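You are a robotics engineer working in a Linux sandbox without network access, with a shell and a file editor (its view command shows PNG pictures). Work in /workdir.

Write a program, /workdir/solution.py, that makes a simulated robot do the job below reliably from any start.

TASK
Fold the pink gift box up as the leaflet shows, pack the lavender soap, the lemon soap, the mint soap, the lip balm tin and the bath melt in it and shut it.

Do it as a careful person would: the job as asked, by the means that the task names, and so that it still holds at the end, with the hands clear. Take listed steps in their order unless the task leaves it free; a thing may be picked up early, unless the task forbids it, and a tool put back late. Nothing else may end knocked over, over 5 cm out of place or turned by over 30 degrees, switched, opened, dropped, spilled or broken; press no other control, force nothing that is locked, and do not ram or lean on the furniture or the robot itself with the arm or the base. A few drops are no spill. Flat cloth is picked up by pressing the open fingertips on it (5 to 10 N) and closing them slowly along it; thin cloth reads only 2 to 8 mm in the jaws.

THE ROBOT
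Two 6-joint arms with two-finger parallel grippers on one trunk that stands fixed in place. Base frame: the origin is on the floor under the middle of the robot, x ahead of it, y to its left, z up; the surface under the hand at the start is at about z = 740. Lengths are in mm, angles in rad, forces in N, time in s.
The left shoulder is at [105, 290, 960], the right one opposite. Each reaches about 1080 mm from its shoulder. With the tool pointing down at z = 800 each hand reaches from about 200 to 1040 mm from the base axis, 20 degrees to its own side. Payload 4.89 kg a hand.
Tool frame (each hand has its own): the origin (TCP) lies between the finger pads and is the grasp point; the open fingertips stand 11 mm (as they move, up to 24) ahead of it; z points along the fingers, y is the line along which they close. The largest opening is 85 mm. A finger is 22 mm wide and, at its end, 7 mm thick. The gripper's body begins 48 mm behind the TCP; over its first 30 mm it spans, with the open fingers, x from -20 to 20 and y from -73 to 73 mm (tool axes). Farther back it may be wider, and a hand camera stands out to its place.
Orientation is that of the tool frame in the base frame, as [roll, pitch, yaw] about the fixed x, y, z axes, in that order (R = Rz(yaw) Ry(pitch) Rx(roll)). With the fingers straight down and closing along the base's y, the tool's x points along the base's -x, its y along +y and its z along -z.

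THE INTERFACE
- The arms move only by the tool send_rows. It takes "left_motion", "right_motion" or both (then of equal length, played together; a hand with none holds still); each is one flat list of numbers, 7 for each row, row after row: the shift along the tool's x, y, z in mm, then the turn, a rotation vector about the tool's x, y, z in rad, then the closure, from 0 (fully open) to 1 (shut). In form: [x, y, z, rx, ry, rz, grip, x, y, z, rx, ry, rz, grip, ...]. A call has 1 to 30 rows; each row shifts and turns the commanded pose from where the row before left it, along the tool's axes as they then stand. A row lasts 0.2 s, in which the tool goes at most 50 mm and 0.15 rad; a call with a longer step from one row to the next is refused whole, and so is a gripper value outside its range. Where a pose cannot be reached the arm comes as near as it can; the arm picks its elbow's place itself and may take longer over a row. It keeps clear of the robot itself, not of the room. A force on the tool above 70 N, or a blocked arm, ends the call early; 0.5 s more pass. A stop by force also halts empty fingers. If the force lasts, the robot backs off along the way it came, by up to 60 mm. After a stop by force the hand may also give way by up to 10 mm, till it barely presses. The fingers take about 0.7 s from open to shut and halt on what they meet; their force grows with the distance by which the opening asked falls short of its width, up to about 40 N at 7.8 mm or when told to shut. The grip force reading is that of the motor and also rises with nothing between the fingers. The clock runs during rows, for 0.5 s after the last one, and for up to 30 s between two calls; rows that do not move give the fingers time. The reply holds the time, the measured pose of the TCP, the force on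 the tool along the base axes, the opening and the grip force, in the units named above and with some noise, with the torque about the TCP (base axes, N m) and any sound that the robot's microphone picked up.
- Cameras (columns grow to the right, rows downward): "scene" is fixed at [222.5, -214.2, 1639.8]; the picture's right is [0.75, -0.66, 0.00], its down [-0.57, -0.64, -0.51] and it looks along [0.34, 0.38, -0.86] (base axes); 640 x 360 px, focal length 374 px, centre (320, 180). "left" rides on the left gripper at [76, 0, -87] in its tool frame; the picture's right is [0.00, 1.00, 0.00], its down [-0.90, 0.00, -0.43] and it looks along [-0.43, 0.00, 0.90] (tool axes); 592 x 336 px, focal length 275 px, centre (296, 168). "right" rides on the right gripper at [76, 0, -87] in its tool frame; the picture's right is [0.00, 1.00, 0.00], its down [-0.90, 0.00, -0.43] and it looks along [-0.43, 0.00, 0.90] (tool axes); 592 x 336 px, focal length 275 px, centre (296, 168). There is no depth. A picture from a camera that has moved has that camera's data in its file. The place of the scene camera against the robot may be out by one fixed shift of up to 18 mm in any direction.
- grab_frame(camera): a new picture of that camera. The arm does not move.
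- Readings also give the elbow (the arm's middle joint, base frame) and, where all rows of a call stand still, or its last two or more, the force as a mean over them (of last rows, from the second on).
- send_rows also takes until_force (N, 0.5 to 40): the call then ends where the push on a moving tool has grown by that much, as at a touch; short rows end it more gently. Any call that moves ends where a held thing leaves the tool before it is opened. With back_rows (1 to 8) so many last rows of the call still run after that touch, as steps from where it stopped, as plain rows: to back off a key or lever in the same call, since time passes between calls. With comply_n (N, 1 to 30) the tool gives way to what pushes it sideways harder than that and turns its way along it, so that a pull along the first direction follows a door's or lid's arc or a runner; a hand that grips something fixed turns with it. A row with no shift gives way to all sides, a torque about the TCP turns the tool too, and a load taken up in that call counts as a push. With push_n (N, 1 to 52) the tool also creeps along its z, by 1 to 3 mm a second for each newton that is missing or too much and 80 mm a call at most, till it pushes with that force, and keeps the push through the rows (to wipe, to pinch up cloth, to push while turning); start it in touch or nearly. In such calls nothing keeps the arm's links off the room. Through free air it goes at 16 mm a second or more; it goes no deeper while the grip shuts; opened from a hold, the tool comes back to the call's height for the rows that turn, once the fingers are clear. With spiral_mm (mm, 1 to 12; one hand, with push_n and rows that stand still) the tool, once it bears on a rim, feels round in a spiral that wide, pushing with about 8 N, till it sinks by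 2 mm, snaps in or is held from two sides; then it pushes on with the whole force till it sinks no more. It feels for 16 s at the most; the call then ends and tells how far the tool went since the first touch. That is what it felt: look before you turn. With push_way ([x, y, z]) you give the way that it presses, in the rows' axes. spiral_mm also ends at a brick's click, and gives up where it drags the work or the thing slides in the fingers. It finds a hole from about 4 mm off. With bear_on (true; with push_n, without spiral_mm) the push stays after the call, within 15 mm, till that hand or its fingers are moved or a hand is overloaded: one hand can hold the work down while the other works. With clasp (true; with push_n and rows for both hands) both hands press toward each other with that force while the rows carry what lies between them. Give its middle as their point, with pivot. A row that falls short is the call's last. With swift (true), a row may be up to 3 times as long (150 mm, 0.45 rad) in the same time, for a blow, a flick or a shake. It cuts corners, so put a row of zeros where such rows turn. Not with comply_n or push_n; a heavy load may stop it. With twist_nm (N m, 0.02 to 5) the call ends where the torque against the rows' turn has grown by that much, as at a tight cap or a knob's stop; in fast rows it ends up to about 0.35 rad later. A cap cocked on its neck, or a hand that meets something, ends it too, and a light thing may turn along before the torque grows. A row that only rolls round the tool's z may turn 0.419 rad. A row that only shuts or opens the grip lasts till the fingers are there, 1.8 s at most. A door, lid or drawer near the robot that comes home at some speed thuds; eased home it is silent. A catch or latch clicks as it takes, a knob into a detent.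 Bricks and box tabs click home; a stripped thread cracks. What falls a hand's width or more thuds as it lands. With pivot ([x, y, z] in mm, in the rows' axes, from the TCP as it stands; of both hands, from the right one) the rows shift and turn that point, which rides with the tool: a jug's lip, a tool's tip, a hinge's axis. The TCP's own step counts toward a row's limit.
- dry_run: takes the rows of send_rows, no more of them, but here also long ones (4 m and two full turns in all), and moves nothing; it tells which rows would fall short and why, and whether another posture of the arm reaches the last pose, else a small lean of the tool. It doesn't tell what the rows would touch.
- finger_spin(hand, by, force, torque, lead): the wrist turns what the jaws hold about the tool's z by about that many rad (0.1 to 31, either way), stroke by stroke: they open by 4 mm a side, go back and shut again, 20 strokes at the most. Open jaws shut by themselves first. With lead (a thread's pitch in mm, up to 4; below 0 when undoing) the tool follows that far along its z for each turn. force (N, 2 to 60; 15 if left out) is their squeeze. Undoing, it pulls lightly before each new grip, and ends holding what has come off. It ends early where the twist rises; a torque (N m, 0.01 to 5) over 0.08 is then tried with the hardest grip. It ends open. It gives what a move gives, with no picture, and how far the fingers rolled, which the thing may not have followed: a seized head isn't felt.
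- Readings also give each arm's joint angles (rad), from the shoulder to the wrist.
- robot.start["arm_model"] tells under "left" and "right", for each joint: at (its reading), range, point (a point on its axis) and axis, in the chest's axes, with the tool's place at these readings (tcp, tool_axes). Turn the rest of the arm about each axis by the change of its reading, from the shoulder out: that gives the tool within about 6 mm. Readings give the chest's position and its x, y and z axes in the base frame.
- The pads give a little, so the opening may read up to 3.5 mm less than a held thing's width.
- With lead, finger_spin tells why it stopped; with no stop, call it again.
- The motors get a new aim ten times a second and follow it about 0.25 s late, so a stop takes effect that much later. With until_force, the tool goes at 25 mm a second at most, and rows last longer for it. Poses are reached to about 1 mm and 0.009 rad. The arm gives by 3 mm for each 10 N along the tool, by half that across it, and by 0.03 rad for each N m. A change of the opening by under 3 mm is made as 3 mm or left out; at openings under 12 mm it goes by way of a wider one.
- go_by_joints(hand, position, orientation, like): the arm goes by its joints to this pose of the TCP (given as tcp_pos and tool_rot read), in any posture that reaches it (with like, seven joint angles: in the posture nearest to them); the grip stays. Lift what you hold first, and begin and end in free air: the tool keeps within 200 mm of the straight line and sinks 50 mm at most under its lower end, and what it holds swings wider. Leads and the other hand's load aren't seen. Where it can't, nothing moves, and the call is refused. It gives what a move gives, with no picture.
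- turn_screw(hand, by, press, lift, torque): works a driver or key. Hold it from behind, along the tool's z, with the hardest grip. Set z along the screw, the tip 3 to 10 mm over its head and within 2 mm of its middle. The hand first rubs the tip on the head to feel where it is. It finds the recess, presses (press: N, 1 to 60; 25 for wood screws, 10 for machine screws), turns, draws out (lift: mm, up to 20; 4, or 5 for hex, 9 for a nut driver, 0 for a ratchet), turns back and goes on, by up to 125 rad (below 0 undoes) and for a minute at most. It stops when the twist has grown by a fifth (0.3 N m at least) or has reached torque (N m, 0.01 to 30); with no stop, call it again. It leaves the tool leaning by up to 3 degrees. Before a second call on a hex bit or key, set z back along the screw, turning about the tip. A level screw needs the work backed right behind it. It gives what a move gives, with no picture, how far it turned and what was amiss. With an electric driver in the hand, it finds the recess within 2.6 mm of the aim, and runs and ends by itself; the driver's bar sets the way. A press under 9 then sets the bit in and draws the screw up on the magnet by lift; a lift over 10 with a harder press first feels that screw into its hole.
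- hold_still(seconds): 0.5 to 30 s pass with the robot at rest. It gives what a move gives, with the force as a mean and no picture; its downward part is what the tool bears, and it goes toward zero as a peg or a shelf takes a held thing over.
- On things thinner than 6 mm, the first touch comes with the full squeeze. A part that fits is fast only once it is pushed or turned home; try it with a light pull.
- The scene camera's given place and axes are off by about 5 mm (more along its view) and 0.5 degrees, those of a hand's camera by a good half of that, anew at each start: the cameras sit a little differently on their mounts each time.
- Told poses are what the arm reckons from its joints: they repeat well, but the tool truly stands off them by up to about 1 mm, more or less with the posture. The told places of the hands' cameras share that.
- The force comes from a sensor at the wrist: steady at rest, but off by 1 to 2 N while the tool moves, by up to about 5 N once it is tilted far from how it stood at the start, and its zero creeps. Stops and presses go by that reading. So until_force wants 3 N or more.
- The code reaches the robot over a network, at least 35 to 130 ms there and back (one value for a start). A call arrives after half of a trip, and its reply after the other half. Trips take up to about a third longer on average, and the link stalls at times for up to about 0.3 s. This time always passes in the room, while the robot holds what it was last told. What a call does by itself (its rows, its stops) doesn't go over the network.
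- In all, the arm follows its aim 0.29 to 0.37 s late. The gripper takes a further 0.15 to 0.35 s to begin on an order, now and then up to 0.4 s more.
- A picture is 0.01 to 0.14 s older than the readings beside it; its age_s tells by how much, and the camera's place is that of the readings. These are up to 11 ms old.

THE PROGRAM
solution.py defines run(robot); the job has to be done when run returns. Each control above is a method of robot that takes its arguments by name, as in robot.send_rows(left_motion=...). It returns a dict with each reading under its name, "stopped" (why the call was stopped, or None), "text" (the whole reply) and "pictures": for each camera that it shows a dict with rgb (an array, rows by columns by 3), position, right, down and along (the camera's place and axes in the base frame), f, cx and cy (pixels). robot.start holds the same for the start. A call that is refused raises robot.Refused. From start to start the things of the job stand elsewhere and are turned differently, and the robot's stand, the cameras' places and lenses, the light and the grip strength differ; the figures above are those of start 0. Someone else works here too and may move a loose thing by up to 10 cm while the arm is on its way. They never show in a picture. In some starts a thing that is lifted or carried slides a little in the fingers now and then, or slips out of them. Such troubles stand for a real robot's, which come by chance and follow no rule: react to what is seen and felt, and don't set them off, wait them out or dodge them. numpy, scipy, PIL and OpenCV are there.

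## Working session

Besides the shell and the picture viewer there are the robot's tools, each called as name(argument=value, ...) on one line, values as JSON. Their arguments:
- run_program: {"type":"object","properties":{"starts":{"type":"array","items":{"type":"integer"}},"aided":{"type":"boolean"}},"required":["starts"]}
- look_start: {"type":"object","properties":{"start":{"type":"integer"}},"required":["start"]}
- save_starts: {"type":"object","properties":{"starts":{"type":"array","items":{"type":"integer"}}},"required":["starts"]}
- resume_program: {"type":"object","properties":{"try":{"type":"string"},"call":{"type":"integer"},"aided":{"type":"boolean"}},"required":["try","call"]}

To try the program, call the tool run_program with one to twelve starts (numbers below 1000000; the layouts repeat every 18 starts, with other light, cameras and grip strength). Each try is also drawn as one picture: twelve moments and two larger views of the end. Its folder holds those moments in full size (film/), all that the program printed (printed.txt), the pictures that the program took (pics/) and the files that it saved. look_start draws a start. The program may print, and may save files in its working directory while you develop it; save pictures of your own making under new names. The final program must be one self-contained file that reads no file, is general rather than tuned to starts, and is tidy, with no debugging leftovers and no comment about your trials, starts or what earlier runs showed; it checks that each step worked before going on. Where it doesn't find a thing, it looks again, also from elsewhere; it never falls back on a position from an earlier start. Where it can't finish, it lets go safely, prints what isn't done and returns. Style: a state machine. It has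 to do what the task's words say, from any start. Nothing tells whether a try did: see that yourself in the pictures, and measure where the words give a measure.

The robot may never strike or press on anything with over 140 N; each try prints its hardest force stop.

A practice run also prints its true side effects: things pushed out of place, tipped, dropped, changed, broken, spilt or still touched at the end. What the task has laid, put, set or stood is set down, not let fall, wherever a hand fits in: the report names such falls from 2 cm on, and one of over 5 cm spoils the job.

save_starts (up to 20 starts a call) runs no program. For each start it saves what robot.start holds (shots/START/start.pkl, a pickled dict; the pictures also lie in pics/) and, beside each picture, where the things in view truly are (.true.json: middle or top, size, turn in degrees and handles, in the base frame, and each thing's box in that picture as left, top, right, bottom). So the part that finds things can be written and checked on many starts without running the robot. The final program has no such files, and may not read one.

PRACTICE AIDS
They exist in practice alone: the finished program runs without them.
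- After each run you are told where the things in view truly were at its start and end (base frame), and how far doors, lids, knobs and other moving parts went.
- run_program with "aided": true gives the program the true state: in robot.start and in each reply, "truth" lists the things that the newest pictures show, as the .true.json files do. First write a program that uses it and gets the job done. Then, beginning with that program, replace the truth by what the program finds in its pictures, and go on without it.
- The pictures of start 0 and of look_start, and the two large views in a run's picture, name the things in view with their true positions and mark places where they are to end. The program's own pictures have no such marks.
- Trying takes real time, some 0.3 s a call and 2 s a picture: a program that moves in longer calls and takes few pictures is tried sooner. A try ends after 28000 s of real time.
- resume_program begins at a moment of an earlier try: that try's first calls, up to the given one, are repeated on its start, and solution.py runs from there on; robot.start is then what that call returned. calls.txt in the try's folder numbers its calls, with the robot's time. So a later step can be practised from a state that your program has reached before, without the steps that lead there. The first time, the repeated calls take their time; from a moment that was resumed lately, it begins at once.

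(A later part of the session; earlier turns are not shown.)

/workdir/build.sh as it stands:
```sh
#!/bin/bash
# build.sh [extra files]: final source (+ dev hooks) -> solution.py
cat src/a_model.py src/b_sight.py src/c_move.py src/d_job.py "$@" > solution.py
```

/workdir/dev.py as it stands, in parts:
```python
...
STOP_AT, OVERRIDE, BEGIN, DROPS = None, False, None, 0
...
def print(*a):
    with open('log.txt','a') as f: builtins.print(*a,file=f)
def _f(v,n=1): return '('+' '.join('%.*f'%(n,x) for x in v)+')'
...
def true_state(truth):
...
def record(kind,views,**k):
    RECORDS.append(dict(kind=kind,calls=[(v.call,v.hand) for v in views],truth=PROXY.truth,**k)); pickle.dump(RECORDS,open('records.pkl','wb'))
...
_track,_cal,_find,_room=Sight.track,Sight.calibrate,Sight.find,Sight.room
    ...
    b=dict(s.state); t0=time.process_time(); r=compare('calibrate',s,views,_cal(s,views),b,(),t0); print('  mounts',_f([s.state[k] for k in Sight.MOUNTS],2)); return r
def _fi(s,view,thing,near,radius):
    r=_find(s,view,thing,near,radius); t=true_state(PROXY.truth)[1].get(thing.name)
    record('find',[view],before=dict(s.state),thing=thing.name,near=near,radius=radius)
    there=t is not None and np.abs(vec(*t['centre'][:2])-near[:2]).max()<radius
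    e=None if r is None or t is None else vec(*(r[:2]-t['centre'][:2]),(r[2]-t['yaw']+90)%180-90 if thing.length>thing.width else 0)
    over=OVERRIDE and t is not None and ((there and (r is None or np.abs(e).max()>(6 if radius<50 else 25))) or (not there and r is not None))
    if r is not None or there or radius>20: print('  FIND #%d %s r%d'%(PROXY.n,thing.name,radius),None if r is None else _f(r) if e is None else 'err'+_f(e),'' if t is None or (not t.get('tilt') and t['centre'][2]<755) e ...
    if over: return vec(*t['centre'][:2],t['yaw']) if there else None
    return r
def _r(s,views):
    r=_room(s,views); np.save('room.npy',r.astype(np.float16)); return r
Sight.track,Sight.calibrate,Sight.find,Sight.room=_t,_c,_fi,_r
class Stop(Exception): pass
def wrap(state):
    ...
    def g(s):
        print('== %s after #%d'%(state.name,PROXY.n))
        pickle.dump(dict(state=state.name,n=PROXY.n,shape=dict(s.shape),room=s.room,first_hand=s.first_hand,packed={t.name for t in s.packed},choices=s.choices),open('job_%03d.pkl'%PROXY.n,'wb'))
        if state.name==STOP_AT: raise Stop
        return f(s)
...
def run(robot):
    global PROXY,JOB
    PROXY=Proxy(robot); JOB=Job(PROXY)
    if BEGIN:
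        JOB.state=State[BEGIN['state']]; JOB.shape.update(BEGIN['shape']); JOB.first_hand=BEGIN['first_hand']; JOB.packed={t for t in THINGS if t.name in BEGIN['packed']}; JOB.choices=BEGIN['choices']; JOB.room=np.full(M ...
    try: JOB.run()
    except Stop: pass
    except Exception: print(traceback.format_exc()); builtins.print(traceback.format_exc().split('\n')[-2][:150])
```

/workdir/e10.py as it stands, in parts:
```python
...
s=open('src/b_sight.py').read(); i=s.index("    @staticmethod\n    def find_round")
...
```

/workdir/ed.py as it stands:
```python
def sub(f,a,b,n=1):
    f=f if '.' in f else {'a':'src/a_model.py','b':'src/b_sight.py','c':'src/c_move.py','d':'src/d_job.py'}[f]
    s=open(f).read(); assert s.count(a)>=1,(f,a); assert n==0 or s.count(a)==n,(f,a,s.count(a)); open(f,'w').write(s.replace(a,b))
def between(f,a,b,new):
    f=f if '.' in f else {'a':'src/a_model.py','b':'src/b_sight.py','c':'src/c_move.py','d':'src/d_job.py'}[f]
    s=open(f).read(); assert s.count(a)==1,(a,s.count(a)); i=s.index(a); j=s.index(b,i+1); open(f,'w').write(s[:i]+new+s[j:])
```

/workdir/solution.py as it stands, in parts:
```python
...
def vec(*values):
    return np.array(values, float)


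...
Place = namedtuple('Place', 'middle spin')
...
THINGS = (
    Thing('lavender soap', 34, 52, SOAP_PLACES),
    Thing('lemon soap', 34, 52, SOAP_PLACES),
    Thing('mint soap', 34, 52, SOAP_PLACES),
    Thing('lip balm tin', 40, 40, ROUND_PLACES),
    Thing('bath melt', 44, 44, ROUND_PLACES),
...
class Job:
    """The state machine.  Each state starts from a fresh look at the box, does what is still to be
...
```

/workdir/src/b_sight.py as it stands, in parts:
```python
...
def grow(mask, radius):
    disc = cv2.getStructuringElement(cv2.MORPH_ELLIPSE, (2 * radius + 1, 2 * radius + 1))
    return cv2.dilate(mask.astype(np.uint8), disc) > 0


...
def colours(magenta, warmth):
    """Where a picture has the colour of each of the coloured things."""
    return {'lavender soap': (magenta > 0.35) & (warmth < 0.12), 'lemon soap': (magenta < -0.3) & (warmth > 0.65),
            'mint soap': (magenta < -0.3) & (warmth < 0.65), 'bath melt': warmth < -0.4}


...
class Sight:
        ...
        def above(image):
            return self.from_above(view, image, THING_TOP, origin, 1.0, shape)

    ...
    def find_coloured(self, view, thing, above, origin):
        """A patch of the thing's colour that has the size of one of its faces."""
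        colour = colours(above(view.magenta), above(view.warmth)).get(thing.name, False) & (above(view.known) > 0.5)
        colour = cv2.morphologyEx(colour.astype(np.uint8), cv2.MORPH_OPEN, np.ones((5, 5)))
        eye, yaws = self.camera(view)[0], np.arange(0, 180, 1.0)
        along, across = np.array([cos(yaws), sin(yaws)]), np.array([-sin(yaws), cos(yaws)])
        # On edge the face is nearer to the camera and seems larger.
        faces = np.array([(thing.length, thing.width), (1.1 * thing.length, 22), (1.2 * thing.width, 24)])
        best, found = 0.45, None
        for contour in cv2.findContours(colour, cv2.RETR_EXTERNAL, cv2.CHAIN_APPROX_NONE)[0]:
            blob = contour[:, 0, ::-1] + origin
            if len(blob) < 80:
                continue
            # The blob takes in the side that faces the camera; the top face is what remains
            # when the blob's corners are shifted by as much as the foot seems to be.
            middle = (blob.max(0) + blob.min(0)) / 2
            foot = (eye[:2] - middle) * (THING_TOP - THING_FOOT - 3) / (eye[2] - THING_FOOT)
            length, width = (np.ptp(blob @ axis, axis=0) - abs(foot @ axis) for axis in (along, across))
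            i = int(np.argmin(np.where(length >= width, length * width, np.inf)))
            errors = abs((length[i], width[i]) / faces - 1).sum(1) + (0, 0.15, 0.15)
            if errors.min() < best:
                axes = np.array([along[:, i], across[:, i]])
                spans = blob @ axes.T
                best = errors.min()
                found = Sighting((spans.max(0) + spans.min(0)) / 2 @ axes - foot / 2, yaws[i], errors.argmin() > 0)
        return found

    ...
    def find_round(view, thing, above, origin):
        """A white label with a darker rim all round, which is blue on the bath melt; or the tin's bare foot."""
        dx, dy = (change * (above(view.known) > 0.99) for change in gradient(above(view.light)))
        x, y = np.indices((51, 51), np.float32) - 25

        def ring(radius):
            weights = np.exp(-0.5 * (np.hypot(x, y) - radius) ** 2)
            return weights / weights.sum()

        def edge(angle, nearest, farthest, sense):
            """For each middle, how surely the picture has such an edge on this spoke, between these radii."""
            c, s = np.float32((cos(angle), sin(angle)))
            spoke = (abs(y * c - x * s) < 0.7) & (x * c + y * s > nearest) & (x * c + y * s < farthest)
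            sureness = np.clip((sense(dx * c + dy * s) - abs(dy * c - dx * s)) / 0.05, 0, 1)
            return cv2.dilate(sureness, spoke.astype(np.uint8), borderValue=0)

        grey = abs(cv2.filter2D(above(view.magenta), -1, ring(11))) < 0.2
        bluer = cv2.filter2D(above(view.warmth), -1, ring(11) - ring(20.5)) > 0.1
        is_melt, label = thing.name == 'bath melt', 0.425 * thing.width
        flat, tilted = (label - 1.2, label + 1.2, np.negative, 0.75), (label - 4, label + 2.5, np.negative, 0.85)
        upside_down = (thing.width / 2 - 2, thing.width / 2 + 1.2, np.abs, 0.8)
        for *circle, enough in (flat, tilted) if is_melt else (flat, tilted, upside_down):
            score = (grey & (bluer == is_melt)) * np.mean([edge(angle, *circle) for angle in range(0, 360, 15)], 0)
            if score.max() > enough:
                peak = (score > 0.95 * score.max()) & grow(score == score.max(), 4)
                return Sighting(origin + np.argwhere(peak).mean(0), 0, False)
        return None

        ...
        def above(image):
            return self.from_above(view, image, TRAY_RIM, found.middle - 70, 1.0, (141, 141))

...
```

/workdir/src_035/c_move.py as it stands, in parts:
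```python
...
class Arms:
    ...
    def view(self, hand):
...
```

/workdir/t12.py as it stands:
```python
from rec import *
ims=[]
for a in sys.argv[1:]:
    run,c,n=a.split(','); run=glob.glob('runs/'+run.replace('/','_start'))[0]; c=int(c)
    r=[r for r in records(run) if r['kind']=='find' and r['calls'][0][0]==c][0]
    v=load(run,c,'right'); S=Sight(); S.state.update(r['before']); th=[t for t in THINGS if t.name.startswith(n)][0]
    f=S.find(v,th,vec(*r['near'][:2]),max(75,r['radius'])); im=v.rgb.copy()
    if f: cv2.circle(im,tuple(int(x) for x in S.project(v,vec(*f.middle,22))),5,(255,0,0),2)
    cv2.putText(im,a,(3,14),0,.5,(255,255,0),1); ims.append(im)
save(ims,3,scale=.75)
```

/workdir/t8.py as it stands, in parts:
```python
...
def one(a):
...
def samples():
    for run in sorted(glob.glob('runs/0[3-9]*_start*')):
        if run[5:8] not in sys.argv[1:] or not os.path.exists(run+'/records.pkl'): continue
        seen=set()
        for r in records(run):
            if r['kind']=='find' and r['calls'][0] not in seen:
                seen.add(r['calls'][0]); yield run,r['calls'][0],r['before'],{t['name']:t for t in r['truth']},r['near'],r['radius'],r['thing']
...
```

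View /workdir/v/a.png

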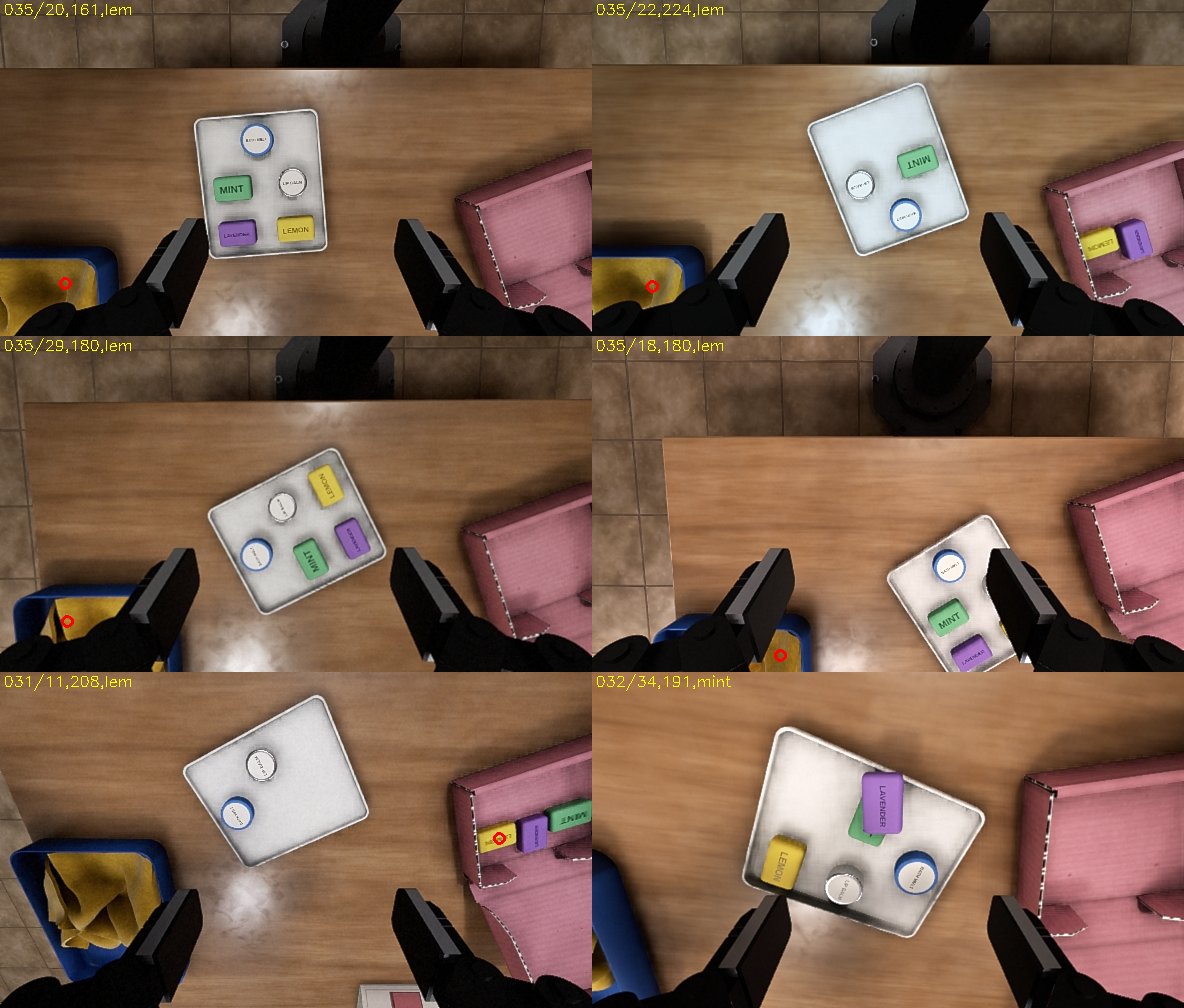

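```bash
cd /workdir && cat > e11.py <<'EOF'
from ed import *
sub('b','''        """A patch of the thing's colour that has the size of one of its faces."""
        colour = colours(above(view.magenta), above(view.warmth)).get(thing.name, False) & (above(view.known) > 0.5)
        colour = cv2.morphologyEx(colour.astype(np.uint8), cv2.MORPH_OPEN, np.ones((5, 5)))
''','''        """A patch of the thing's colour that is in plain sight and has the size of one of its faces."""
        known = above(view.known) > 0.5
        colour = colours(above(view.magenta), above(view.warmth)).get(thing.name, False) & known
        colour = cv2.morphologyEx(colour.astype(np.uint8), cv2.MORPH_OPEN, np.ones((5, 5)))
        in_sight = cv2.erode(known.astype(np.uint8), np.ones((5, 5)), borderValue=0)
''')
sub('b','''            if len(blob) < 80:
''','''            if len(blob) < 80 or in_sight[contour[:, 0, 1], contour[:, 0, 0]].mean() < 0.85:
''')
sub('b','''        is_melt, label = thing.name == 'bath melt', 0.425 * thing.width
''','''        is_melt, label = thing.name == 'bath melt', 0.425 * thing.width
        likely = grey & bluer if is_melt else grey & ~bluer & ~grow(above(view.warmth) < -0.4, 17)
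''')
sub('b','''            score = (grey & (bluer == is_melt)) * np.mean(''','''            score = likely * np.mean(''')
EOF
python3 e11.py; cat > t15.py <<'EOF'
from t8 import *
import re
want=[a.split(',') for a in sys.argv[1:]]
sys.argv[1:]=['031','032','035']
for a in samples():
    if any(a[0].endswith(r.replace('/','_start')) and a[1][0]==int(c) for r,c in want):
        for r in one(a): print(*r)
EOF
python3 t15.py 031/11,225 031/13,276 031/13,278 031/3,237 031/4,242 031/8,228 035/19,301 035/20,274 035/22,176 035/25,320 035/30,312 035/48,277 035/22,307 035/22,310 035/22,313 035/22,325 035/18,180 035/20,161 035/29,180 | grep -E "lip|lemo"; grep -n "FIND.*lip" runs/035_start22/log.txt | head -30
```

```text
031_start3 237 lip  110 0 0   [  61.  -194.2]
035_start20 161 lemo 300 1 0   [-0.3  1.2]
035_start20 161 lip  300 1 0   [-0.8  1.6]
035_start22 176 lip  40 0 0   [-19.9   4. ]
035_start22 307 lemo 300 1 0   [0.1 1.8]
035_start22 325 lip  110 1 180   [0.2 0.9]
035_start29 180 lemo 300 1 0   [0.5 0.2]
035_start29 180 lip  300 1 0   [-1.   1.5]
236:  FIND #242 lip balm tin r300 err(-0.6 1.8 0.0)  
238:  FIND #245 lip balm tin r110 err(0.9 0.8 0.0)  
240:  FIND #248 lip balm tin r40 err(1.6 1.0 0.0)  
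252:  FIND #260 lip balm tin r300 None TILT 180 z13 
254:  FIND #262 lip balm tin r300 err(0.0 0.3 0.0) TILT 180 z13 
256:  FIND #265 lip balm tin r110 None TILT 180 z13 
258:  FIND #267 lip balm tin r300 None TILT 180 z13 
260:  FIND #269 lip balm tin r300 None TILT 180 z13 
262:  FIND #271 lip balm tin r300 None TILT 180 z13 
264:  FIND #273 lip balm tin r300 None TILT 180 z13 
272:  FIND #280 lip balm tin r300 None TILT 180 z13 
274:  FIND #282 lip balm tin r300 err(0.3 0.7 0.0) TILT 180 z13 
276:  FIND #285 lip balm tin r110 None TILT 180 z13 
278:  FIND #287 lip balm tin r300 None TILT 180 z13 
280:  FIND #289 lip balm tin r300 None TILT 180 z13 
282:  FIND #291 lip balm tin r300 None TILT 180 z13 
284:  FIND #293 lip balm tin r300 None TILT 180 z13 
292:  FIND #300 lip balm tin r300 None TILT 180 z13 
294:  FIND #302 lip balm tin r300 err(-0.3 0.3 0.0) TILT 180 z13 
296:  FIND #305 lip balm tin r110 None TILT 180 z13 
298:  FIND #307 lip balm tin r300 None TILT 180 z13 
300:  FIND #309 lip balm tin r300 None TILT 180 z13 
302:  FIND #311 lip balm tin r300 None TILT 180 z13 
304:  FIND #313 lip balm tin r300 None TILT 180 z13 
312:  FIND #320 lip balm tin r300 None TILT 180 z13 
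314:  FIND #322 lip balm tin r300 err(-1.8 0.4 0.0) TILT 180 z13 
316:  FIND #325 lip balm tin r110 None TILT 180 z13 
318:  FIND #327 lip balm tin r300 None TILT 180 z13 
320:  FIND #329 lip balm tin r300 None TILT 180 z13 
322:  FIND #331 lip balm tin r300 None TILT 180 z13 
```

```bash
cd /workdir && python3 t12.py 031/3,237,lip 035/22,176,lip 035/22,325,lip 035/22,305,lip 035/34,459,lip 035/34,387,lip
```

```text
(no output)
```

View /workdir/v/a.png

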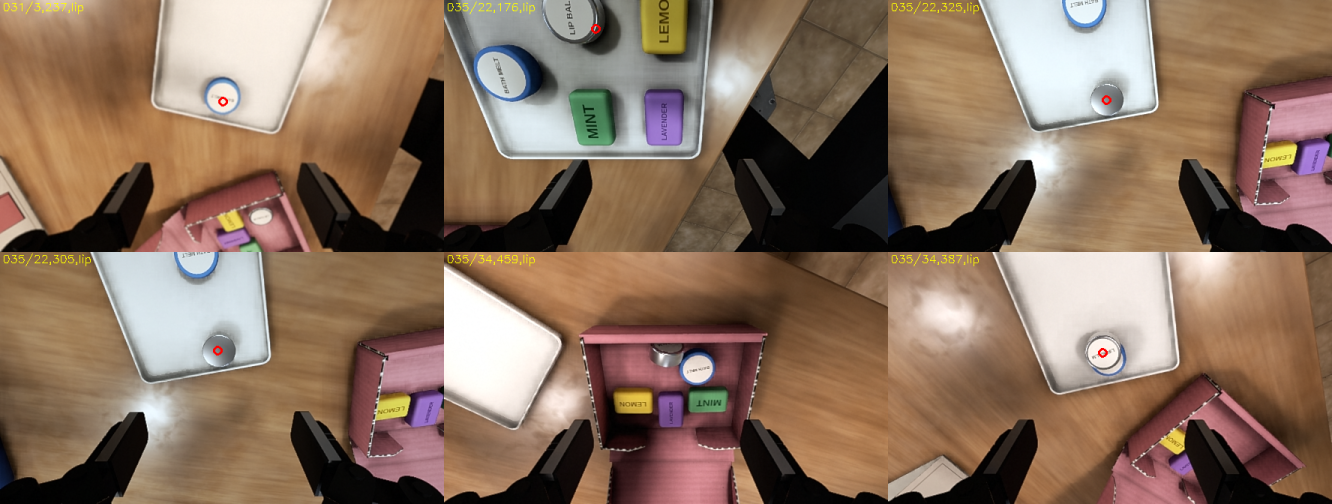

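```bash
cd /workdir && cat > e12.py <<'EOF'
from ed import *
between('dev.py','def _fi(','def _r(','''def _fi(s,view,thing,near,radius):
    r=_find(s,view,thing,near,radius); t=true_state(PROXY.truth)[1].get(thing.name)
    if radius==75: return r
    record('find',[view],before=dict(s.state),thing=thing.name,near=near,radius=radius)
    there=t is not None and np.abs(vec(*t['centre'][:2])-near[:2]).max()<radius
    e=None if r is None or t is None else vec(*(r.middle-t['centre'][:2]),(r.yaw-t['yaw']+90)%180-90 if thing.length>thing.width else 0)
    if r is None or radius>20 or r.on_edge or e is None or np.abs(e).max()>3: print('  FIND #%d %s r%d'%(PROXY.n,thing.name,radius),None if r is None else _f(r.middle) if e is None else 'err'+_f(e),'EDGE' if r and r.on_edge else '','' if t is None or (not t.get('tilt') and t['centre'][2]<755) else 'TILT %s z%.0f'%(t.get('tilt'),t['centre'][2]-740))
    return r
_loc=Job.locate
def _l(s,thing,place):
    g=_loc(s,thing,place); print('  GRIP',thing.name,'at',_f(g.spot),'spin %.0f w%d lean %d d%.1f'%(g.spin,g.width,g.lean,g.drawback),g.in_the_way.name if g.in_the_way else ''); return g
Job.locate=_l
''')
sub('dev.py',"packed={t.name for t in s.packed}","packed={t.name:tuple(p) for t,p in s.packed.items()}")
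sub('dev.py',"JOB.packed={t for t in THINGS if t.name in BEGIN['packed']}","JOB.packed={t:Place(*BEGIN['packed'][t.name]) for t in THINGS if t.name in BEGIN['packed']}")
EOF
python3 e12.py; cat mkresume.py; cat cfg.py; ./build.sh dev.py cfg.py; python3 -c "import ast;ast.parse(open('solution.py').read())"; python3 -m pyflakes solution.py 2>&1 | head; ls runs | tail -15; grep -n "== PACK" runs/035_start*/log.txt | awk -F: '!s[$1]++'
```

```text
import pickle,sys
run,n,stop,over=sys.argv[1],int(sys.argv[2]),sys.argv[3],sys.argv[4]
J=pickle.load(open(f'runs/{run}/job_{n:03d}.pkl','rb')); del J['room']; J['shape']={k:float(v) for k,v in J['shape'].items()}
open('cfg.py','w').write(f"STOP_AT, OVERRIDE = {stop!r}, {over}\nBEGIN = {J!r}\n"); print(J['state'])
STOP_AT, OVERRIDE, DROPS = None, False, 0.5
python3.13: No module named pyflakes
032_start34
033_start30
034_start30
035_start18
035_start19
035_start20
035_start21
035_start22
035_start25
035_start26
035_start29
035_start30
035_start34
035_start35
035_start48
runs/035_start18/log.txt:172:== PACK after #177
runs/035_start19/log.txt:162:== PACK after #166
runs/035_start20/log.txt:155:== PACK after #158
runs/035_start21/log.txt:161:== PACK after #165
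runs/035_start22/log.txt:163:== PACK after #167
runs/035_start25/log.txt:162:== PACK after #166
runs/035_start26/log.txt:163:== PACK after #167
runs/035_start29/log.txt:174:== PACK after #177
runs/035_start30/log.txt:173:== PACK after #176
runs/035_start34/log.txt:169:== PACK after #174
runs/035_start35/log.txt:188:== PACK after #190
runs/035_start48/log.txt:162:== PACK after #166
```

run_program(starts=[41,42,45,46,49,50,51,66,52,36,40,47], aided=true)

```text
start 41: the program ran to its end; ended at 1134 s after 583 calls; force stops 0; side effects: none; picture: runs/036_start41/film.png
truly, at the start (base frame, mm): pink gift box middle [490.0, 186.0, 741.0], turned -117.0 degrees; lavender soap middle [560.0, -41.0, 753.0], turned -139.0 degrees; pink gift box inside top [492.0, 185.0, 743.0], turned -117.0 degrees; lemon soap middle [498.0, -95.0, 753.0], turned -139.0 degrees; mint soap middle [602.0, -89.0, 753.0], turned -139.0 degrees; lip balm tin middle [541.0, -145.0, 753.0], turned -139.0 degrees; bath melt middle [614.0, -163.0, 753.0], turned -139.0 degrees; pink gift box left back ear middle [632.0, 244.0, 741.0], turned to 0.0 degrees (shut 90.0, open 0.0); pink gift box left side middle [542.0, 289.0, 741.0], turned to 0.0 degrees (shut 90.0, open 0.0); pink gift box left lid wing middle [716.0, 190.0, 741.0], turned to 0.0 degrees (shut 90.0, open 0.0); yellow towel middle [674.0, -474.0, 765.0], its own corners [[714.0, -415.0, 747.0], [774.0, -547.0, 757.0], [670.0, -517.0, 813.0], [590.0, -415.0, 747.0]], 30% lying open; pink gift box back wall middle [580.0, 140.0, 741.0], turned to -0.0 degrees (shut 90.0, open 0.0); small towel tub middle [700.0, -475.0, 762.0], turned -90.0 degrees; pink gift box lid middle [665.0, 97.0, 741.0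], turned to 0.0 degrees (shut 90.0, open 0.0); pink gift box left front ear middle [451.0, 335.0, 741.0], turned to -0.0 degrees (shut 90.0, open 0.0); pink gift box front wall middle [400.0, 231.0, 741.0], turned to -0.0 degrees (shut 90.0, open 0.0)
truly, at the end (base frame, mm): pink gift box middle [488.0, 219.0, 741.0], turned -80.0 degrees; lavender soap middle [522.0, 225.0, 752.0], turned -170.0 degrees; pink gift box inside top [490.0, 219.0, 743.0], turned -80.0 degrees; lemon soap middle [520.0, 175.0, 752.0], turned -80.0 degrees; mint soap middle [503.0, 269.0, 752.0], turned -80.0 degrees; lip balm tin middle [463.0, 180.0, 752.0], turned -128.0 degrees; bath melt middle [453.0, 246.0, 752.0], turned -97.0 degrees; pink gift box wall top middle [416.0, 206.0, 790.0], turned to 87.5 degrees (shut 90.0, open 0.0); pink gift box left side middle [472.0, 309.0, 766.0], turned to 89.7 degrees (shut 90.0, open 0.0); pink gift box inner wall middle [420.0, 206.0, 766.0], turned to 91.6 degrees (shut 90.0, open 0.0); pink gift box front wall middle [413.0, 205.0, 766.0], turned to 89.4 degrees (shut 90.0, open 0.0); pink gift box left lid wing middle [631.0, 331.0, 833.0], turned to 98.3 degrees (shut 90.0, open 0.0); pink gift box left back ear middle [551.0, 296.0, 766.0], turned to 85.6 degrees (shut 90.0, open 0.0); pink gift box lid middle [655.0, 250.0, 817.0], turned to 0.2 degrees (shut 90.0, open 0.0); pink gift box right side middle [505.0, 129.0, 766.0], turned to 89.2 degrees (shut 90.0, open 0.0); pink gift box back wall middle [582.0, 236.0, 757.0], turned to 38.7 degrees (shut 90.0, open 0.0)
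truly, parts that move: pink gift box left back ear turns from 90 (shut) to 0 (open) degrees: 0 at the start, -75.6 to 163.1 on the way, 85.6 at the end; pink gift box left side turns from 90 (shut) to 0 (open) degrees: 0 at the start, 0 to 160 on the way, 89.7 at the end; pink gift box left lid wing turns from 90 (shut) to 0 (open) degrees: 0 at the start, 0 to 172 on the way, 98.3 at the end; pink gift box back wall turns from 90 (shut) to 0 (open) degrees: -0 at the start, -0.3 to 86.4 on the way, 38.7 at the end; pink gift box lid turns from 90 (shut) to 0 (open) degrees: 0 at the start, 0 to 2.7 on the way, 0.2 at the end; pink gift box left front ear turns from 90 (shut) to 0 (open) degrees: -0 at the start, -75.7 to 162.7 on the way, 89.6 at the end; pink gift box front wall turns from 90 (shut) to 0 (open) degrees: -0 at the start, -0.1 to 90.5 on the way, 89.4 at the end; pink gift box wall top turns from 90 (shut) to 0 (open) degrees: -0 at the start, -0 to 87.6 on the way, 87.5 at the end

start 42: the program ran to its end; ended at 1308 s after 782 calls; force stops 0; side effects: lavender soap was let fall 3 cm into its place; picture: runs/036_start42/film.png
truly, at the start (base frame, mm): pink gift box middle [477.0, 114.0, 741.0], turned 19.0 degrees; lavender soap middle [418.0, -244.0, 753.0], turned -30.0 degrees; pink gift box inside top [477.0, 116.0, 743.0], turned 19.0 degrees; lemon soap middle [489.0, -285.0, 753.0], turned -30.0 degrees; mint soap middle [450.0, -189.0, 753.0], turned -30.0 degrees; lip balm tin middle [523.0, -228.0, 753.0], turned -30.0 degrees; bath melt middle [516.0, -153.0, 753.0], turned -30.0 degrees; yellow towel middle [674.0, -474.0, 765.0], its own corners [[714.0, -414.0, 747.0], [774.0, -547.0, 757.0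], [671.0, -516.0, 813.0], [590.0, -414.0, 747.0]], 30% lying open; small towel tub middle [700.0, -475.0, 762.0], turned -90.0 degrees; pink gift box right side middle [587.0, 151.0, 741.0], turned to 0.0 degrees (shut 90.0, open 0.0); pink gift box right back ear middle [554.0, 246.0, 741.0], turned to 0.0 degrees (shut 90.0, open 0.0); pink gift box right front ear middle [620.0, 55.0, 741.0], turned to -0.0 degrees (shut 90.0, open 0.0); pink gift box back wall middle [444.0, 209.0, 741.0], turned to -0.0 degrees (shut 90.0, open 0.0); pink gift box front wall middle [510.0, 19.0, 741.0], turned to -0.0 degrees (shut 90.0, open 0.0); pink gift box right lid wing middle [512.0, 337.0, 741.0], turned to 0.0 degrees (shut 90.0, open 0.0); pink gift box wall top middle [519.0, -7.0, 741.0], turned to -0.0 degrees (shut 90.0, open 0.0)
truly, at the end (base frame, mm): pink gift box middle [483.0, 139.0, 741.0], turned -69.0 degrees; lavender soap middle [429.0, -217.0, 753.0], turned -29.0 degrees; pink gift box inside top [485.0, 139.0, 743.0], turned -69.0 degrees; mint soap middle [450.0, -188.0, 753.0], turned -28.0 degrees; bath melt middle [516.0, -153.0, 753.0], turned -30.0 degrees; pink gift box left lid wing middle [606.0, 274.0, 831.0], turned to 98.2 degrees (shut 90.0, open 0.0); pink gift box left side middle [451.0, 224.0, 766.0], turned to 89.6 degrees (shut 90.0, open 0.0); pink gift box left back ear middle [531.0, 226.0, 766.0], turned to 85.4 degrees (shut 90.0, open 0.0); pink gift box wall top middle [414.0, 113.0, 790.0], turned to 87.6 degrees (shut 90.0, open 0.0); pink gift box inner wall middle [418.0, 114.0, 766.0], turned to 91.5 degrees (shut 90.0, open 0.0); pink gift box lid flap middle [692.0, 217.0, 878.0], turned to 63.7 degrees (shut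 90.0, open 0.0); pink gift box front wall middle [411.0, 112.0, 766.0], turned to 89.4 degrees (shut 90.0, open 0.0); pink gift box lid middle [643.0, 199.0, 815.0], turned to 0.2 degrees (shut 90.0, open 0.0); pink gift box back wall middle [573.0, 172.0, 756.0], turned to 37.8 degrees (shut 90.0, open 0.0); pink gift box right back ear middle [577.0, 104.0, 766.0], turned to 84.7 degrees (shut 90.0, open 0.0); pink gift box right lid wing middle [665.0, 116.0, 831.0], turned to 98.2 degrees (shut 90.0, open 0.0)
truly, parts that move: pink gift box right side turns from 90 (shut) to 0 (open) degrees: 0 at the start, 0 to 158.5 on the way, 89.1 at the end; pink gift box right back ear turns from 90 (shut) to 0 (open) degrees: 0 at the start, -70.8 to 160.2 on the way, 84.7 at the end; pink gift box right front ear turns from 90 (shut) to 0 (open) degrees: -0 at the start, -70.9 to 161.8 on the way, 89.6 at the end; pink gift box back wall turns from 90 (shut) to 0 (open) degrees: -0 at the start, -0.3 to 84.9 on the way, 37.8 at the end; pink gift box front wall turns from 90 (shut) to 0 (open) degrees: -0 at the start, -0 to 90.6 on the way, 89.4 at the end; pink gift box right lid wing turns from 90 (shut) to 0 (open) degrees: 0 at the start, 0 to 172 on the way, 98.2 at the end; pink gift box wall top turns from 90 (shut) to 0 (open) degrees: -0 at the start, -0 to 87.7 on the way, 87.6 at the end; pink gift box inner wall turns from 90 (shut) to 0 (open) degrees: -0 at the start, -0 to 126.7 on the way, 91.5 at the end

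start 45: the program ran to its end; ended at 1208 s after 634 calls; force stops 0; side effects: gb melt was dropped, not set down; bath melt was let fall 6 cm into its place; picture: runs/036_start45/film.png
truly, at the start (base frame, mm): pink gift box middle [454.0, 233.0, 741.0], turned 14.0 degrees; lavender soap middle [345.0, -61.0, 753.0], turned -72.0 degrees; pink gift box inside top [453.0, 235.0, 743.0], turned 14.0 degrees; lemon soap middle [370.0, -139.0, 753.0], turned -72.0 degrees; mint soap middle [405.0, -41.0, 753.0], turned -72.0 degrees; lip balm tin middle [433.0, -119.0, 753.0], turned -72.0 degrees; bath melt middle [479.0, -59.0, 753.0], turned -72.0 degrees; yellow towel middle [624.0, -374.0, 765.0], its own corners [[664.0, -315.0, 747.0], [724.0, -447.0, 757.0], [620.0, -417.0, 813.0], [540.0, -315.0, 747.0]], 30% lying open; small towel tub middle [650.0, -375.0, 762.0], turned -90.0 degrees; pink gift box right back ear middle [541.0, 358.0, 741.0], turned to 0.0 degrees (shut 90.0, open 0.0); white treat tray middle [418.0, -79.0, 747.0], turned -72.0 degrees; pink gift box right lid wing middle [507.0, 452.0, 741.0], turned to 0.0 degrees (shut 90.0, open 0.0); pink gift box right side middle [566.0, 261.0, 741.0], turned to 0.0 degrees (shut 90.0, open 0.0); gift box leaflet middle [928.0, 307.0, 873.0], turned -94.0 degrees; pink gift box back wall middle [429.0, 331.0, 741.0], turned to -0.0 degrees (shut 90.0, open 0.0); pink gift box lid middle [406.0, 423.0, 741.0], turned to 0.0 degrees (shut 90.0, open 0.0)
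truly, at the end (base frame, mm): pink gift box right lid wing middle [467.0, 124.0, 769.0], turned to 98.0 degrees (shut 90.0, open 0.0); pink gift box left lid wing middle [407.0, 281.0, 769.0], turned to 97.9 degrees (shut 90.0, open 0.0); pink gift box right side middle [467.0, 116.0, 766.0], turned to 89.4 degrees (shut 90.0, open 0.0); pink gift box left side middle [401.0, 287.0, 766.0], turned to 89.4 degrees (shut 90.0, open 0.0); pink gift box lid middle [440.0, 203.0, 787.0], turned to 93.2 degrees (shut 90.0, open 0.0); pink gift box wall top middle [365.0, 175.0, 790.0], turned to 85.1 degrees (shut 90.0, open 0.0); pink gift box back wall middle [506.0, 229.0, 766.0], turned to 88.6 degrees (shut 90.0, open 0.0); pink gift box lid flap middle [373.0, 178.0, 765.0], turned to 86.8 degrees (shut 90.0, open 0.0); pink gift box inner wall middle [369.0, 176.0, 766.0], turned to 94.0 degrees (shut 90.0, open 0.0); pink gift box front wall middle [362.0, 174.0, 766.0], turned to 89.4 degrees (shut 90.0, open 0.0); white treat tray middle [418.0, -79.0, 747.0], turned -72.0 degrees
truly, parts that move: pink gift box right back ear turns from 90 (shut) to 0 (open) degrees: 0 at the start, -70 to 162.9 on the way, 89.5 at the end; pink gift box right lid wing turns from 90 (shut) to 0 (open) degrees: 0 at the start, 0 to 172 on the way, 98 at the end; pink gift box right side turns from 90 (shut) to 0 (open) degrees: 0 at the start, 0 to 158.2 on the way, 89.4 at the end; pink gift box back wall turns from 90 (shut) to 0 (open) degrees: -0 at the start, -0.2 to 90.5 on the way, 88.6 at the end; pink gift box lid turns from 90 (shut) to 0 (open) degrees: 0 at the start, -0.1 to 93.2 on the way, 93.2 at the end; pink gift box right front ear turns from 90 (shut)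 to 0 (open) degrees: -0 at the start, -70 to 164.6 on the way, 89.6 at the end; pink gift box front wall turns from 90 (shut) to 0 (open) degrees: -0 at the start, -0 to 90.6 on the way, 89.4 at the end; pink gift box wall top turns from 90 (shut) to 0 (open) degrees: -0 at the start, -0 to 85.2 on the way, 85.1 at the end

start 46: the program ran to its end; ended at 737 s after 365 calls; force stops 0; side effects: none; picture: runs/036_start46/film.png
truly, at the start (base frame, mm): pink gift box middle [452.0, 177.0, 741.0], turned -30.0 degrees; lavender soap middle [552.0, -147.0, 753.0], turned -167.0 degrees; pink gift box inside top [452.0, 178.0, 743.0], turned -30.0 degrees; lemon soap middle [472.0, -165.0, 753.0], turned -167.0 degrees; mint soap middle [566.0, -209.0, 753.0], turned -167.0 degrees; lip balm tin middle [485.0, -229.0, 753.0], turned -167.0 degrees; bath melt middle [541.0, -280.0, 753.0], turned -167.0 degrees; yellow towel middle [624.0, -524.0, 765.0], its own corners [[664.0, -464.0, 747.0], [724.0, -597.0, 757.0], [621.0, -566.0, 813.0], [540.0, -464.0, 747.0]], 30% lying open; pink gift box right back ear middle [602.0, 206.0, 741.0], turned to 0.0 degrees (shut 90.0, open 0.0); pink gift box right side middle [552.0, 119.0, 741.0], turned to 0.0 degrees (shut 90.0, open 0.0); small towel tub middle [650.0, -525.0, 762.0], turned -90.0 degrees; pink gift box back wall middle [502.0, 264.0, 741.0], turned to -0.0 degrees (shut 90.0, open 0.0); white treat tray middle [527.0, -218.0, 747.0], turned -167.0 degrees; pink gift box right lid wing middle [642.0, 297.0, 741.0], turned to 0.0 degrees (shut 90.0, open 0.0); pink gift box right front ear middle [500.0, 30.0, 741.0], turned to -0.0 degrees (shut 90.0, open 0.0); pink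 gift box lid middle [550.0, 347.0, 741.0], turned to 0.0 degrees (shut 90.0, open 0.0)
truly, at the end (base frame, mm): pink gift box right lid wing middle [482.0, 46.0, 772.0], turned to 97.6 degrees (shut 90.0, open 0.0); pink gift box left lid wing middle [424.0, 204.0, 772.0], turned to 98.0 degrees (shut 90.0, open 0.0); pink gift box right side middle [481.0, 38.0, 766.0], turned to 89.2 degrees (shut 90.0, open 0.0); pink gift box left side middle [418.0, 210.0, 766.0], turned to 90.2 degrees (shut 90.0, open 0.0); pink gift box lid middle [456.0, 126.0, 790.0], turned to 92.0 degrees (shut 90.0, open 0.0); pink gift box wall top middle [380.0, 98.0, 790.0], turned to 88.2 degrees (shut 90.0, open 0.0); pink gift box back wall middle [522.0, 151.0, 766.0], turned to 87.3 degrees (shut 90.0, open 0.0); pink gift box lid flap middle [388.0, 101.0, 771.0], turned to 87.5 degrees (shut 90.0, open 0.0); pink gift box inner wall middle [384.0, 100.0, 766.0], turned to 91.0 degrees (shut 90.0, open 0.0); pink gift box front wall middle [377.0, 97.0, 766.0], turned to 89.4 degrees (shut 90.0, open 0.0); white treat tray middle [527.0, -218.0, 747.0], turned -167.0 degrees; gift box leaflet middle [912.0, 161.0, 873.0], turned -86.0 degrees
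truly, parts that move: pink gift box right back ear turns from 90 (shut) to 0 (open) degrees: 0 at the start, -73.9 to 161.9 on the way, 89.4 at the end; pink gift box right side turns from 90 (shut) to 0 (open) degrees: 0 at the start, 0 to 159.4 on the way, 89.2 at the end; pink gift box back wall turns from 90 (shut) to 0 (open) degrees: -0 at the start, -0.1 to 90.5 on the way, 87.3 at the end; pink gift box right lid wing turns from 90 (shut) to 0 (open) degrees: 0 at the start, 0 to 172 on the way, 97.6 at the end; pink gift box right front ear turns from 90 (shut) to 0 (open) degrees: -0 at the start, -73.9 to 162 on the way, 89.6 at the end; pink gift box lid turns from 90 (shut) to 0 (open) degrees: 0 at the start, 0 to 92 on the way, 92 at the end; pink gift box left lid wing turns from 90 (shut) to 0 (open) degrees: 0 at the start, 0 to 172 on the way, 98 at the end; pink gift box left back ear turns from 90 (shut) to 0 (open) degrees: 0 at the start, -76.6 to 161.5 on the way, 89.4 at the end

start 49: the program ran to its end; ended at 1305 s after 656 calls; force stops 0; side effects: none; picture: runs/036_start49/film.png
truly, at the start (base frame, mm): pink gift box middle [447.0, 172.0, 741.0], turned -64.0 degrees; lavender soap middle [523.0, -93.0, 753.0], turned 144.0 degrees; pink gift box inside top [448.0, 172.0, 743.0], turned -64.0 degrees; lemon soap middle [457.0, -45.0, 753.0], turned 144.0 degrees; mint soap middle [486.0, -145.0, 753.0], turned 144.0 degrees; lip balm tin middle [417.0, -98.0, 753.0], turned 144.0 degrees; bath melt middle [416.0, -173.0, 753.0], turned 144.0 degrees; pink gift box lid flap middle [704.0, 298.0, 741.0], turned to 0.0 degrees (shut 90.0, open 0.0); pink gift box left lid wing middle [579.0, 354.0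, 741.0], turned to 0.0 degrees (shut 90.0, open 0.0); pink gift box lid middle [623.0, 258.0, 741.0], turned to 0.0 degrees (shut 90.0, open 0.0); yellow towel middle [624.0, -424.0, 765.0], its own corners [[664.0, -365.0, 747.0], [724.0, -497.0, 757.0], [620.0, -467.0, 813.0], [540.0, -365.0, 747.0]], 30% lying open; small towel tub middle [650.0, -425.0, 762.0], turned -90.0 degrees; pink gift box left back ear middle [486.0, 319.0, 741.0], turned to 0.0 degrees (shut 90.0, open 0.0); pink gift box right lid wing middle [672.0, 165.0, 741.0], turned to 0.0 degrees (shut 90.0, open 0.0); pink gift box back wall middle [537.0, 216.0, 741.0], turned to -0.0 degrees (shut 90.0, open 0.0); gift box leaflet middle [923.0, 174.0, 873.0], turned -88.0 degrees
truly, at the end (base frame, mm): pink gift box middle [438.0, 156.0, 741.0], turned -70.0 degrees; pink gift box inside top [439.0, 157.0, 743.0], turned -70.0 degrees; pink gift box left lid wing middle [412.0, 237.0, 771.0], turned to 98.0 degrees (shut 90.0, open 0.0); pink gift box right lid wing middle [470.0, 78.0, 771.0], turned to 97.8 degrees (shut 90.0, open 0.0); pink gift box right side middle [469.0, 70.0, 766.0], turned to 89.5 degrees (shut 90.0, open 0.0); pink gift box left side middle [406.0, 242.0, 766.0], turned to 89.9 degrees (shut 90.0, open 0.0); pink gift box lid middle [444.0, 159.0, 789.0], turned to 92.6 degrees (shut 90.0, open 0.0); pink gift box wall top middle [368.0, 131.0, 789.0], turned to 92.1 degrees (shut 90.0, open 0.0); pink gift box back wall middle [510.0, 183.0, 766.0], turned to 87.4 degrees (shut 90.0, open 0.0); pink gift box lid flap middle [376.0, 134.0, 770.0], turned to 87.0 degrees (shut 90.0, open 0.0); pink gift box inner wall middle [372.0, 132.0, 766.0], turned to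 87.0 degrees (shut 90.0, open 0.0); pink gift box front wall middle [365.0, 130.0, 766.0], turned to 89.4 degrees (shut 90.0, open 0.0); white treat tray middle [459.0, -123.0, 747.0], turned 142.0 degrees
truly, parts that move: pink gift box lid flap turns from 90 (shut) to 0 (open) degrees: 0 at the start, 0 to 120.7 on the way, 87 at the end; pink gift box left lid wing turns from 90 (shut) to 0 (open) degrees: 0 at the start, 0 to 172 on the way, 98 at the end; pink gift box lid turns from 90 (shut) to 0 (open) degrees: 0 at the start, -0.2 to 92.6 on the way, 92.6 at the end; pink gift box left back ear turns from 90 (shut) to 0 (open) degrees: 0 at the start, -77 to 162.9 on the way, 89.4 at the end; pink gift box right lid wing turns from 90 (shut) to 0 (open) degrees: 0 at the start, 0 to 172 on the way, 97.8 at the end; pink gift box back wall turns from 90 (shut) to 0 (open) degrees: -0 at the start, -0.1 to 90.5 on the way, 87.4 at the end; pink gift box left side turns from 90 (shut) to 0 (open) degrees: 0 at the start, 0 to 160.4 on the way, 89.9 at the end; pink gift box right front ear turns from 90 (shut) to 0 (open) degrees: -0 at the start, -74.2 to 162.1 on the way, 89.6 at the end

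start 50: the program ran to its end; ended at 1329 s after 639 calls; force stops 0; side effects: lemon soap was let fall 3 cm into its place; picture: runs/036_start50/film.png
truly, at the start (base frame, mm): pink gift box middle [480.0, 222.0, 741.0], turned -107.0 degrees; lavender soap middle [339.0, -41.0, 753.0], turned -75.0 degrees; pink gift box inside top [482.0, 222.0, 743.0], turned -107.0 degrees; lemon soap middle [361.0, -120.0, 753.0], turned -75.0 degrees; mint soap middle [401.0, -24.0, 753.0], turned -75.0 degrees; lip balm tin middle [425.0, -103.0, 753.0], turned -75.0 degrees; bath melt middle [473.0, -45.0, 753.0], turned -75.0 degrees; pink gift box left back ear middle [611.0, 302.0, 741.0], turned to 0.0 degrees (shut 90.0, open 0.0); pink gift box back wall middle [577.0, 192.0, 741.0], turned to -0.0 degrees (shut 90.0, open 0.0); pink gift box left side middle [515.0, 333.0, 741.0], turned to 0.0 degrees (shut 90.0, open 0.0); pink gift box left lid wing middle [702.0, 263.0, 741.0], turned to 0.0 degrees (shut 90.0, open 0.0); pink gift box lid middle [668.0, 163.0, 741.0], turned to 0.0 degrees (shut 90.0, open 0.0); yellow towel middle [624.0, -424.0, 765.0], its own corners [[664.0, -365.0, 747.0], [724.0, -497.0, 757.0], [620.0, -467.0, 813.0], [540.0, -365.0, 747.0]], 30% lying open; pink gift box left front ear middle [417.0, 363.0, 741.0], turned to -0.0 degrees (shut 90.0, open 0.0); pink gift box right back ear middle [541.0, 82.0, 741.0], turned to 0.0 degrees (shut 90.0, open 0.0); pink gift box front wall middle [384.0, 252.0, 741.0], turned to -0.0 degrees (shut 90.0, open 0.0)
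truly, at the end (base frame, mm): pink gift box middle [440.0, 202.0, 741.0], turned -69.0 degrees; lavender soap middle [472.0, 215.0, 752.0], turned -159.0 degrees; pink gift box inside top [442.0, 203.0, 743.0], turned -69.0 degrees; lemon soap middle [329.0, -81.0, 761.0], turned -75.0 degrees; mint soap middle [404.0, -25.0, 753.0], turned -75.0 degrees; lip balm tin middle [427.0, -107.0, 753.0], turned -75.0 degrees; bath melt middle [474.0, -49.0, 753.0], turned -74.0 degrees; pink gift box left lid wing middle [562.0, 338.0, 832.0], turned to 98.5 degrees (shut 90.0, open 0.0); pink gift box left side middle [408.0, 288.0, 766.0], turned to 90.1 degrees (shut 90.0, open 0.0); pink gift box wall top middle [371.0, 176.0, 790.0], turned to 82.5 degrees (shut 90.0, open 0.0); pink gift box lid flap middle [648.0, 280.0, 879.0], turned to 65.1 degrees (shut 90.0, open 0.0); pink gift box left back ear middle [488.0, 289.0, 765.0], turned to 86.0 degrees (shut 90.0, open 0.0); pink gift box lid middle [600.0, 262.0, 816.0], turned to 0.2 degrees (shut 90.0, open 0.0); pink gift box inner wall middle [375.0, 178.0, 767.0], turned to 96.6 degrees (shut 90.0, open 0.0); pink gift box front wall middle [368.0, 175.0, 766.0], turned to 89.4 degrees (shut 90.0, open 0.0); pink gift box back wall middle [530.0, 236.0, 756.0], turned to 38.3 degrees (shut 90.0, open 0.0)
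truly, parts that move: pink gift box left back ear turns from 90 (shut) to 0 (open) degrees: 0 at the start, -76.9 to 164 on the way, 86 at the end; pink gift box back wall turns from 90 (shut) to 0 (open) degrees: -0 at the start, -0.3 to 85.8 on the way, 38.3 at the end; pink gift box left side turns from 90 (shut) to 0 (open) degrees: 0 at the start, 0 to 160.4 on the way, 90.1 at the end; pink gift box left lid wing turns from 90 (shut) to 0 (open) degrees: 0 at the start, 0 to 172 on the way, 98.5 at the end; pink gift box lid turns from 90 (shut) to 0 (open) degrees: 0 at the start, 0 to 3.6 on the way, 0.2 at the end; pink gift box left front ear turns from 90 (shut) to 0 (open) degrees: -0 at the start, -76.9 to 162.1 on the way, 89.6 at the end; pink gift box right back ear turns from 90 (shut) to 0 (open) degrees: 0 at the start, -74.9 to 161.6 on the way, 84.6 at the end; pink gift box front wall turns from 90 (shut) to 0 (open) degrees: -0 at the start, -0 to 90.5 on the way, 89.4 at the end

start 51: the program ran to its end; ended at 1117 s after 545 calls; force stops 0; side effects: none; picture: runs/036_start51/film.png
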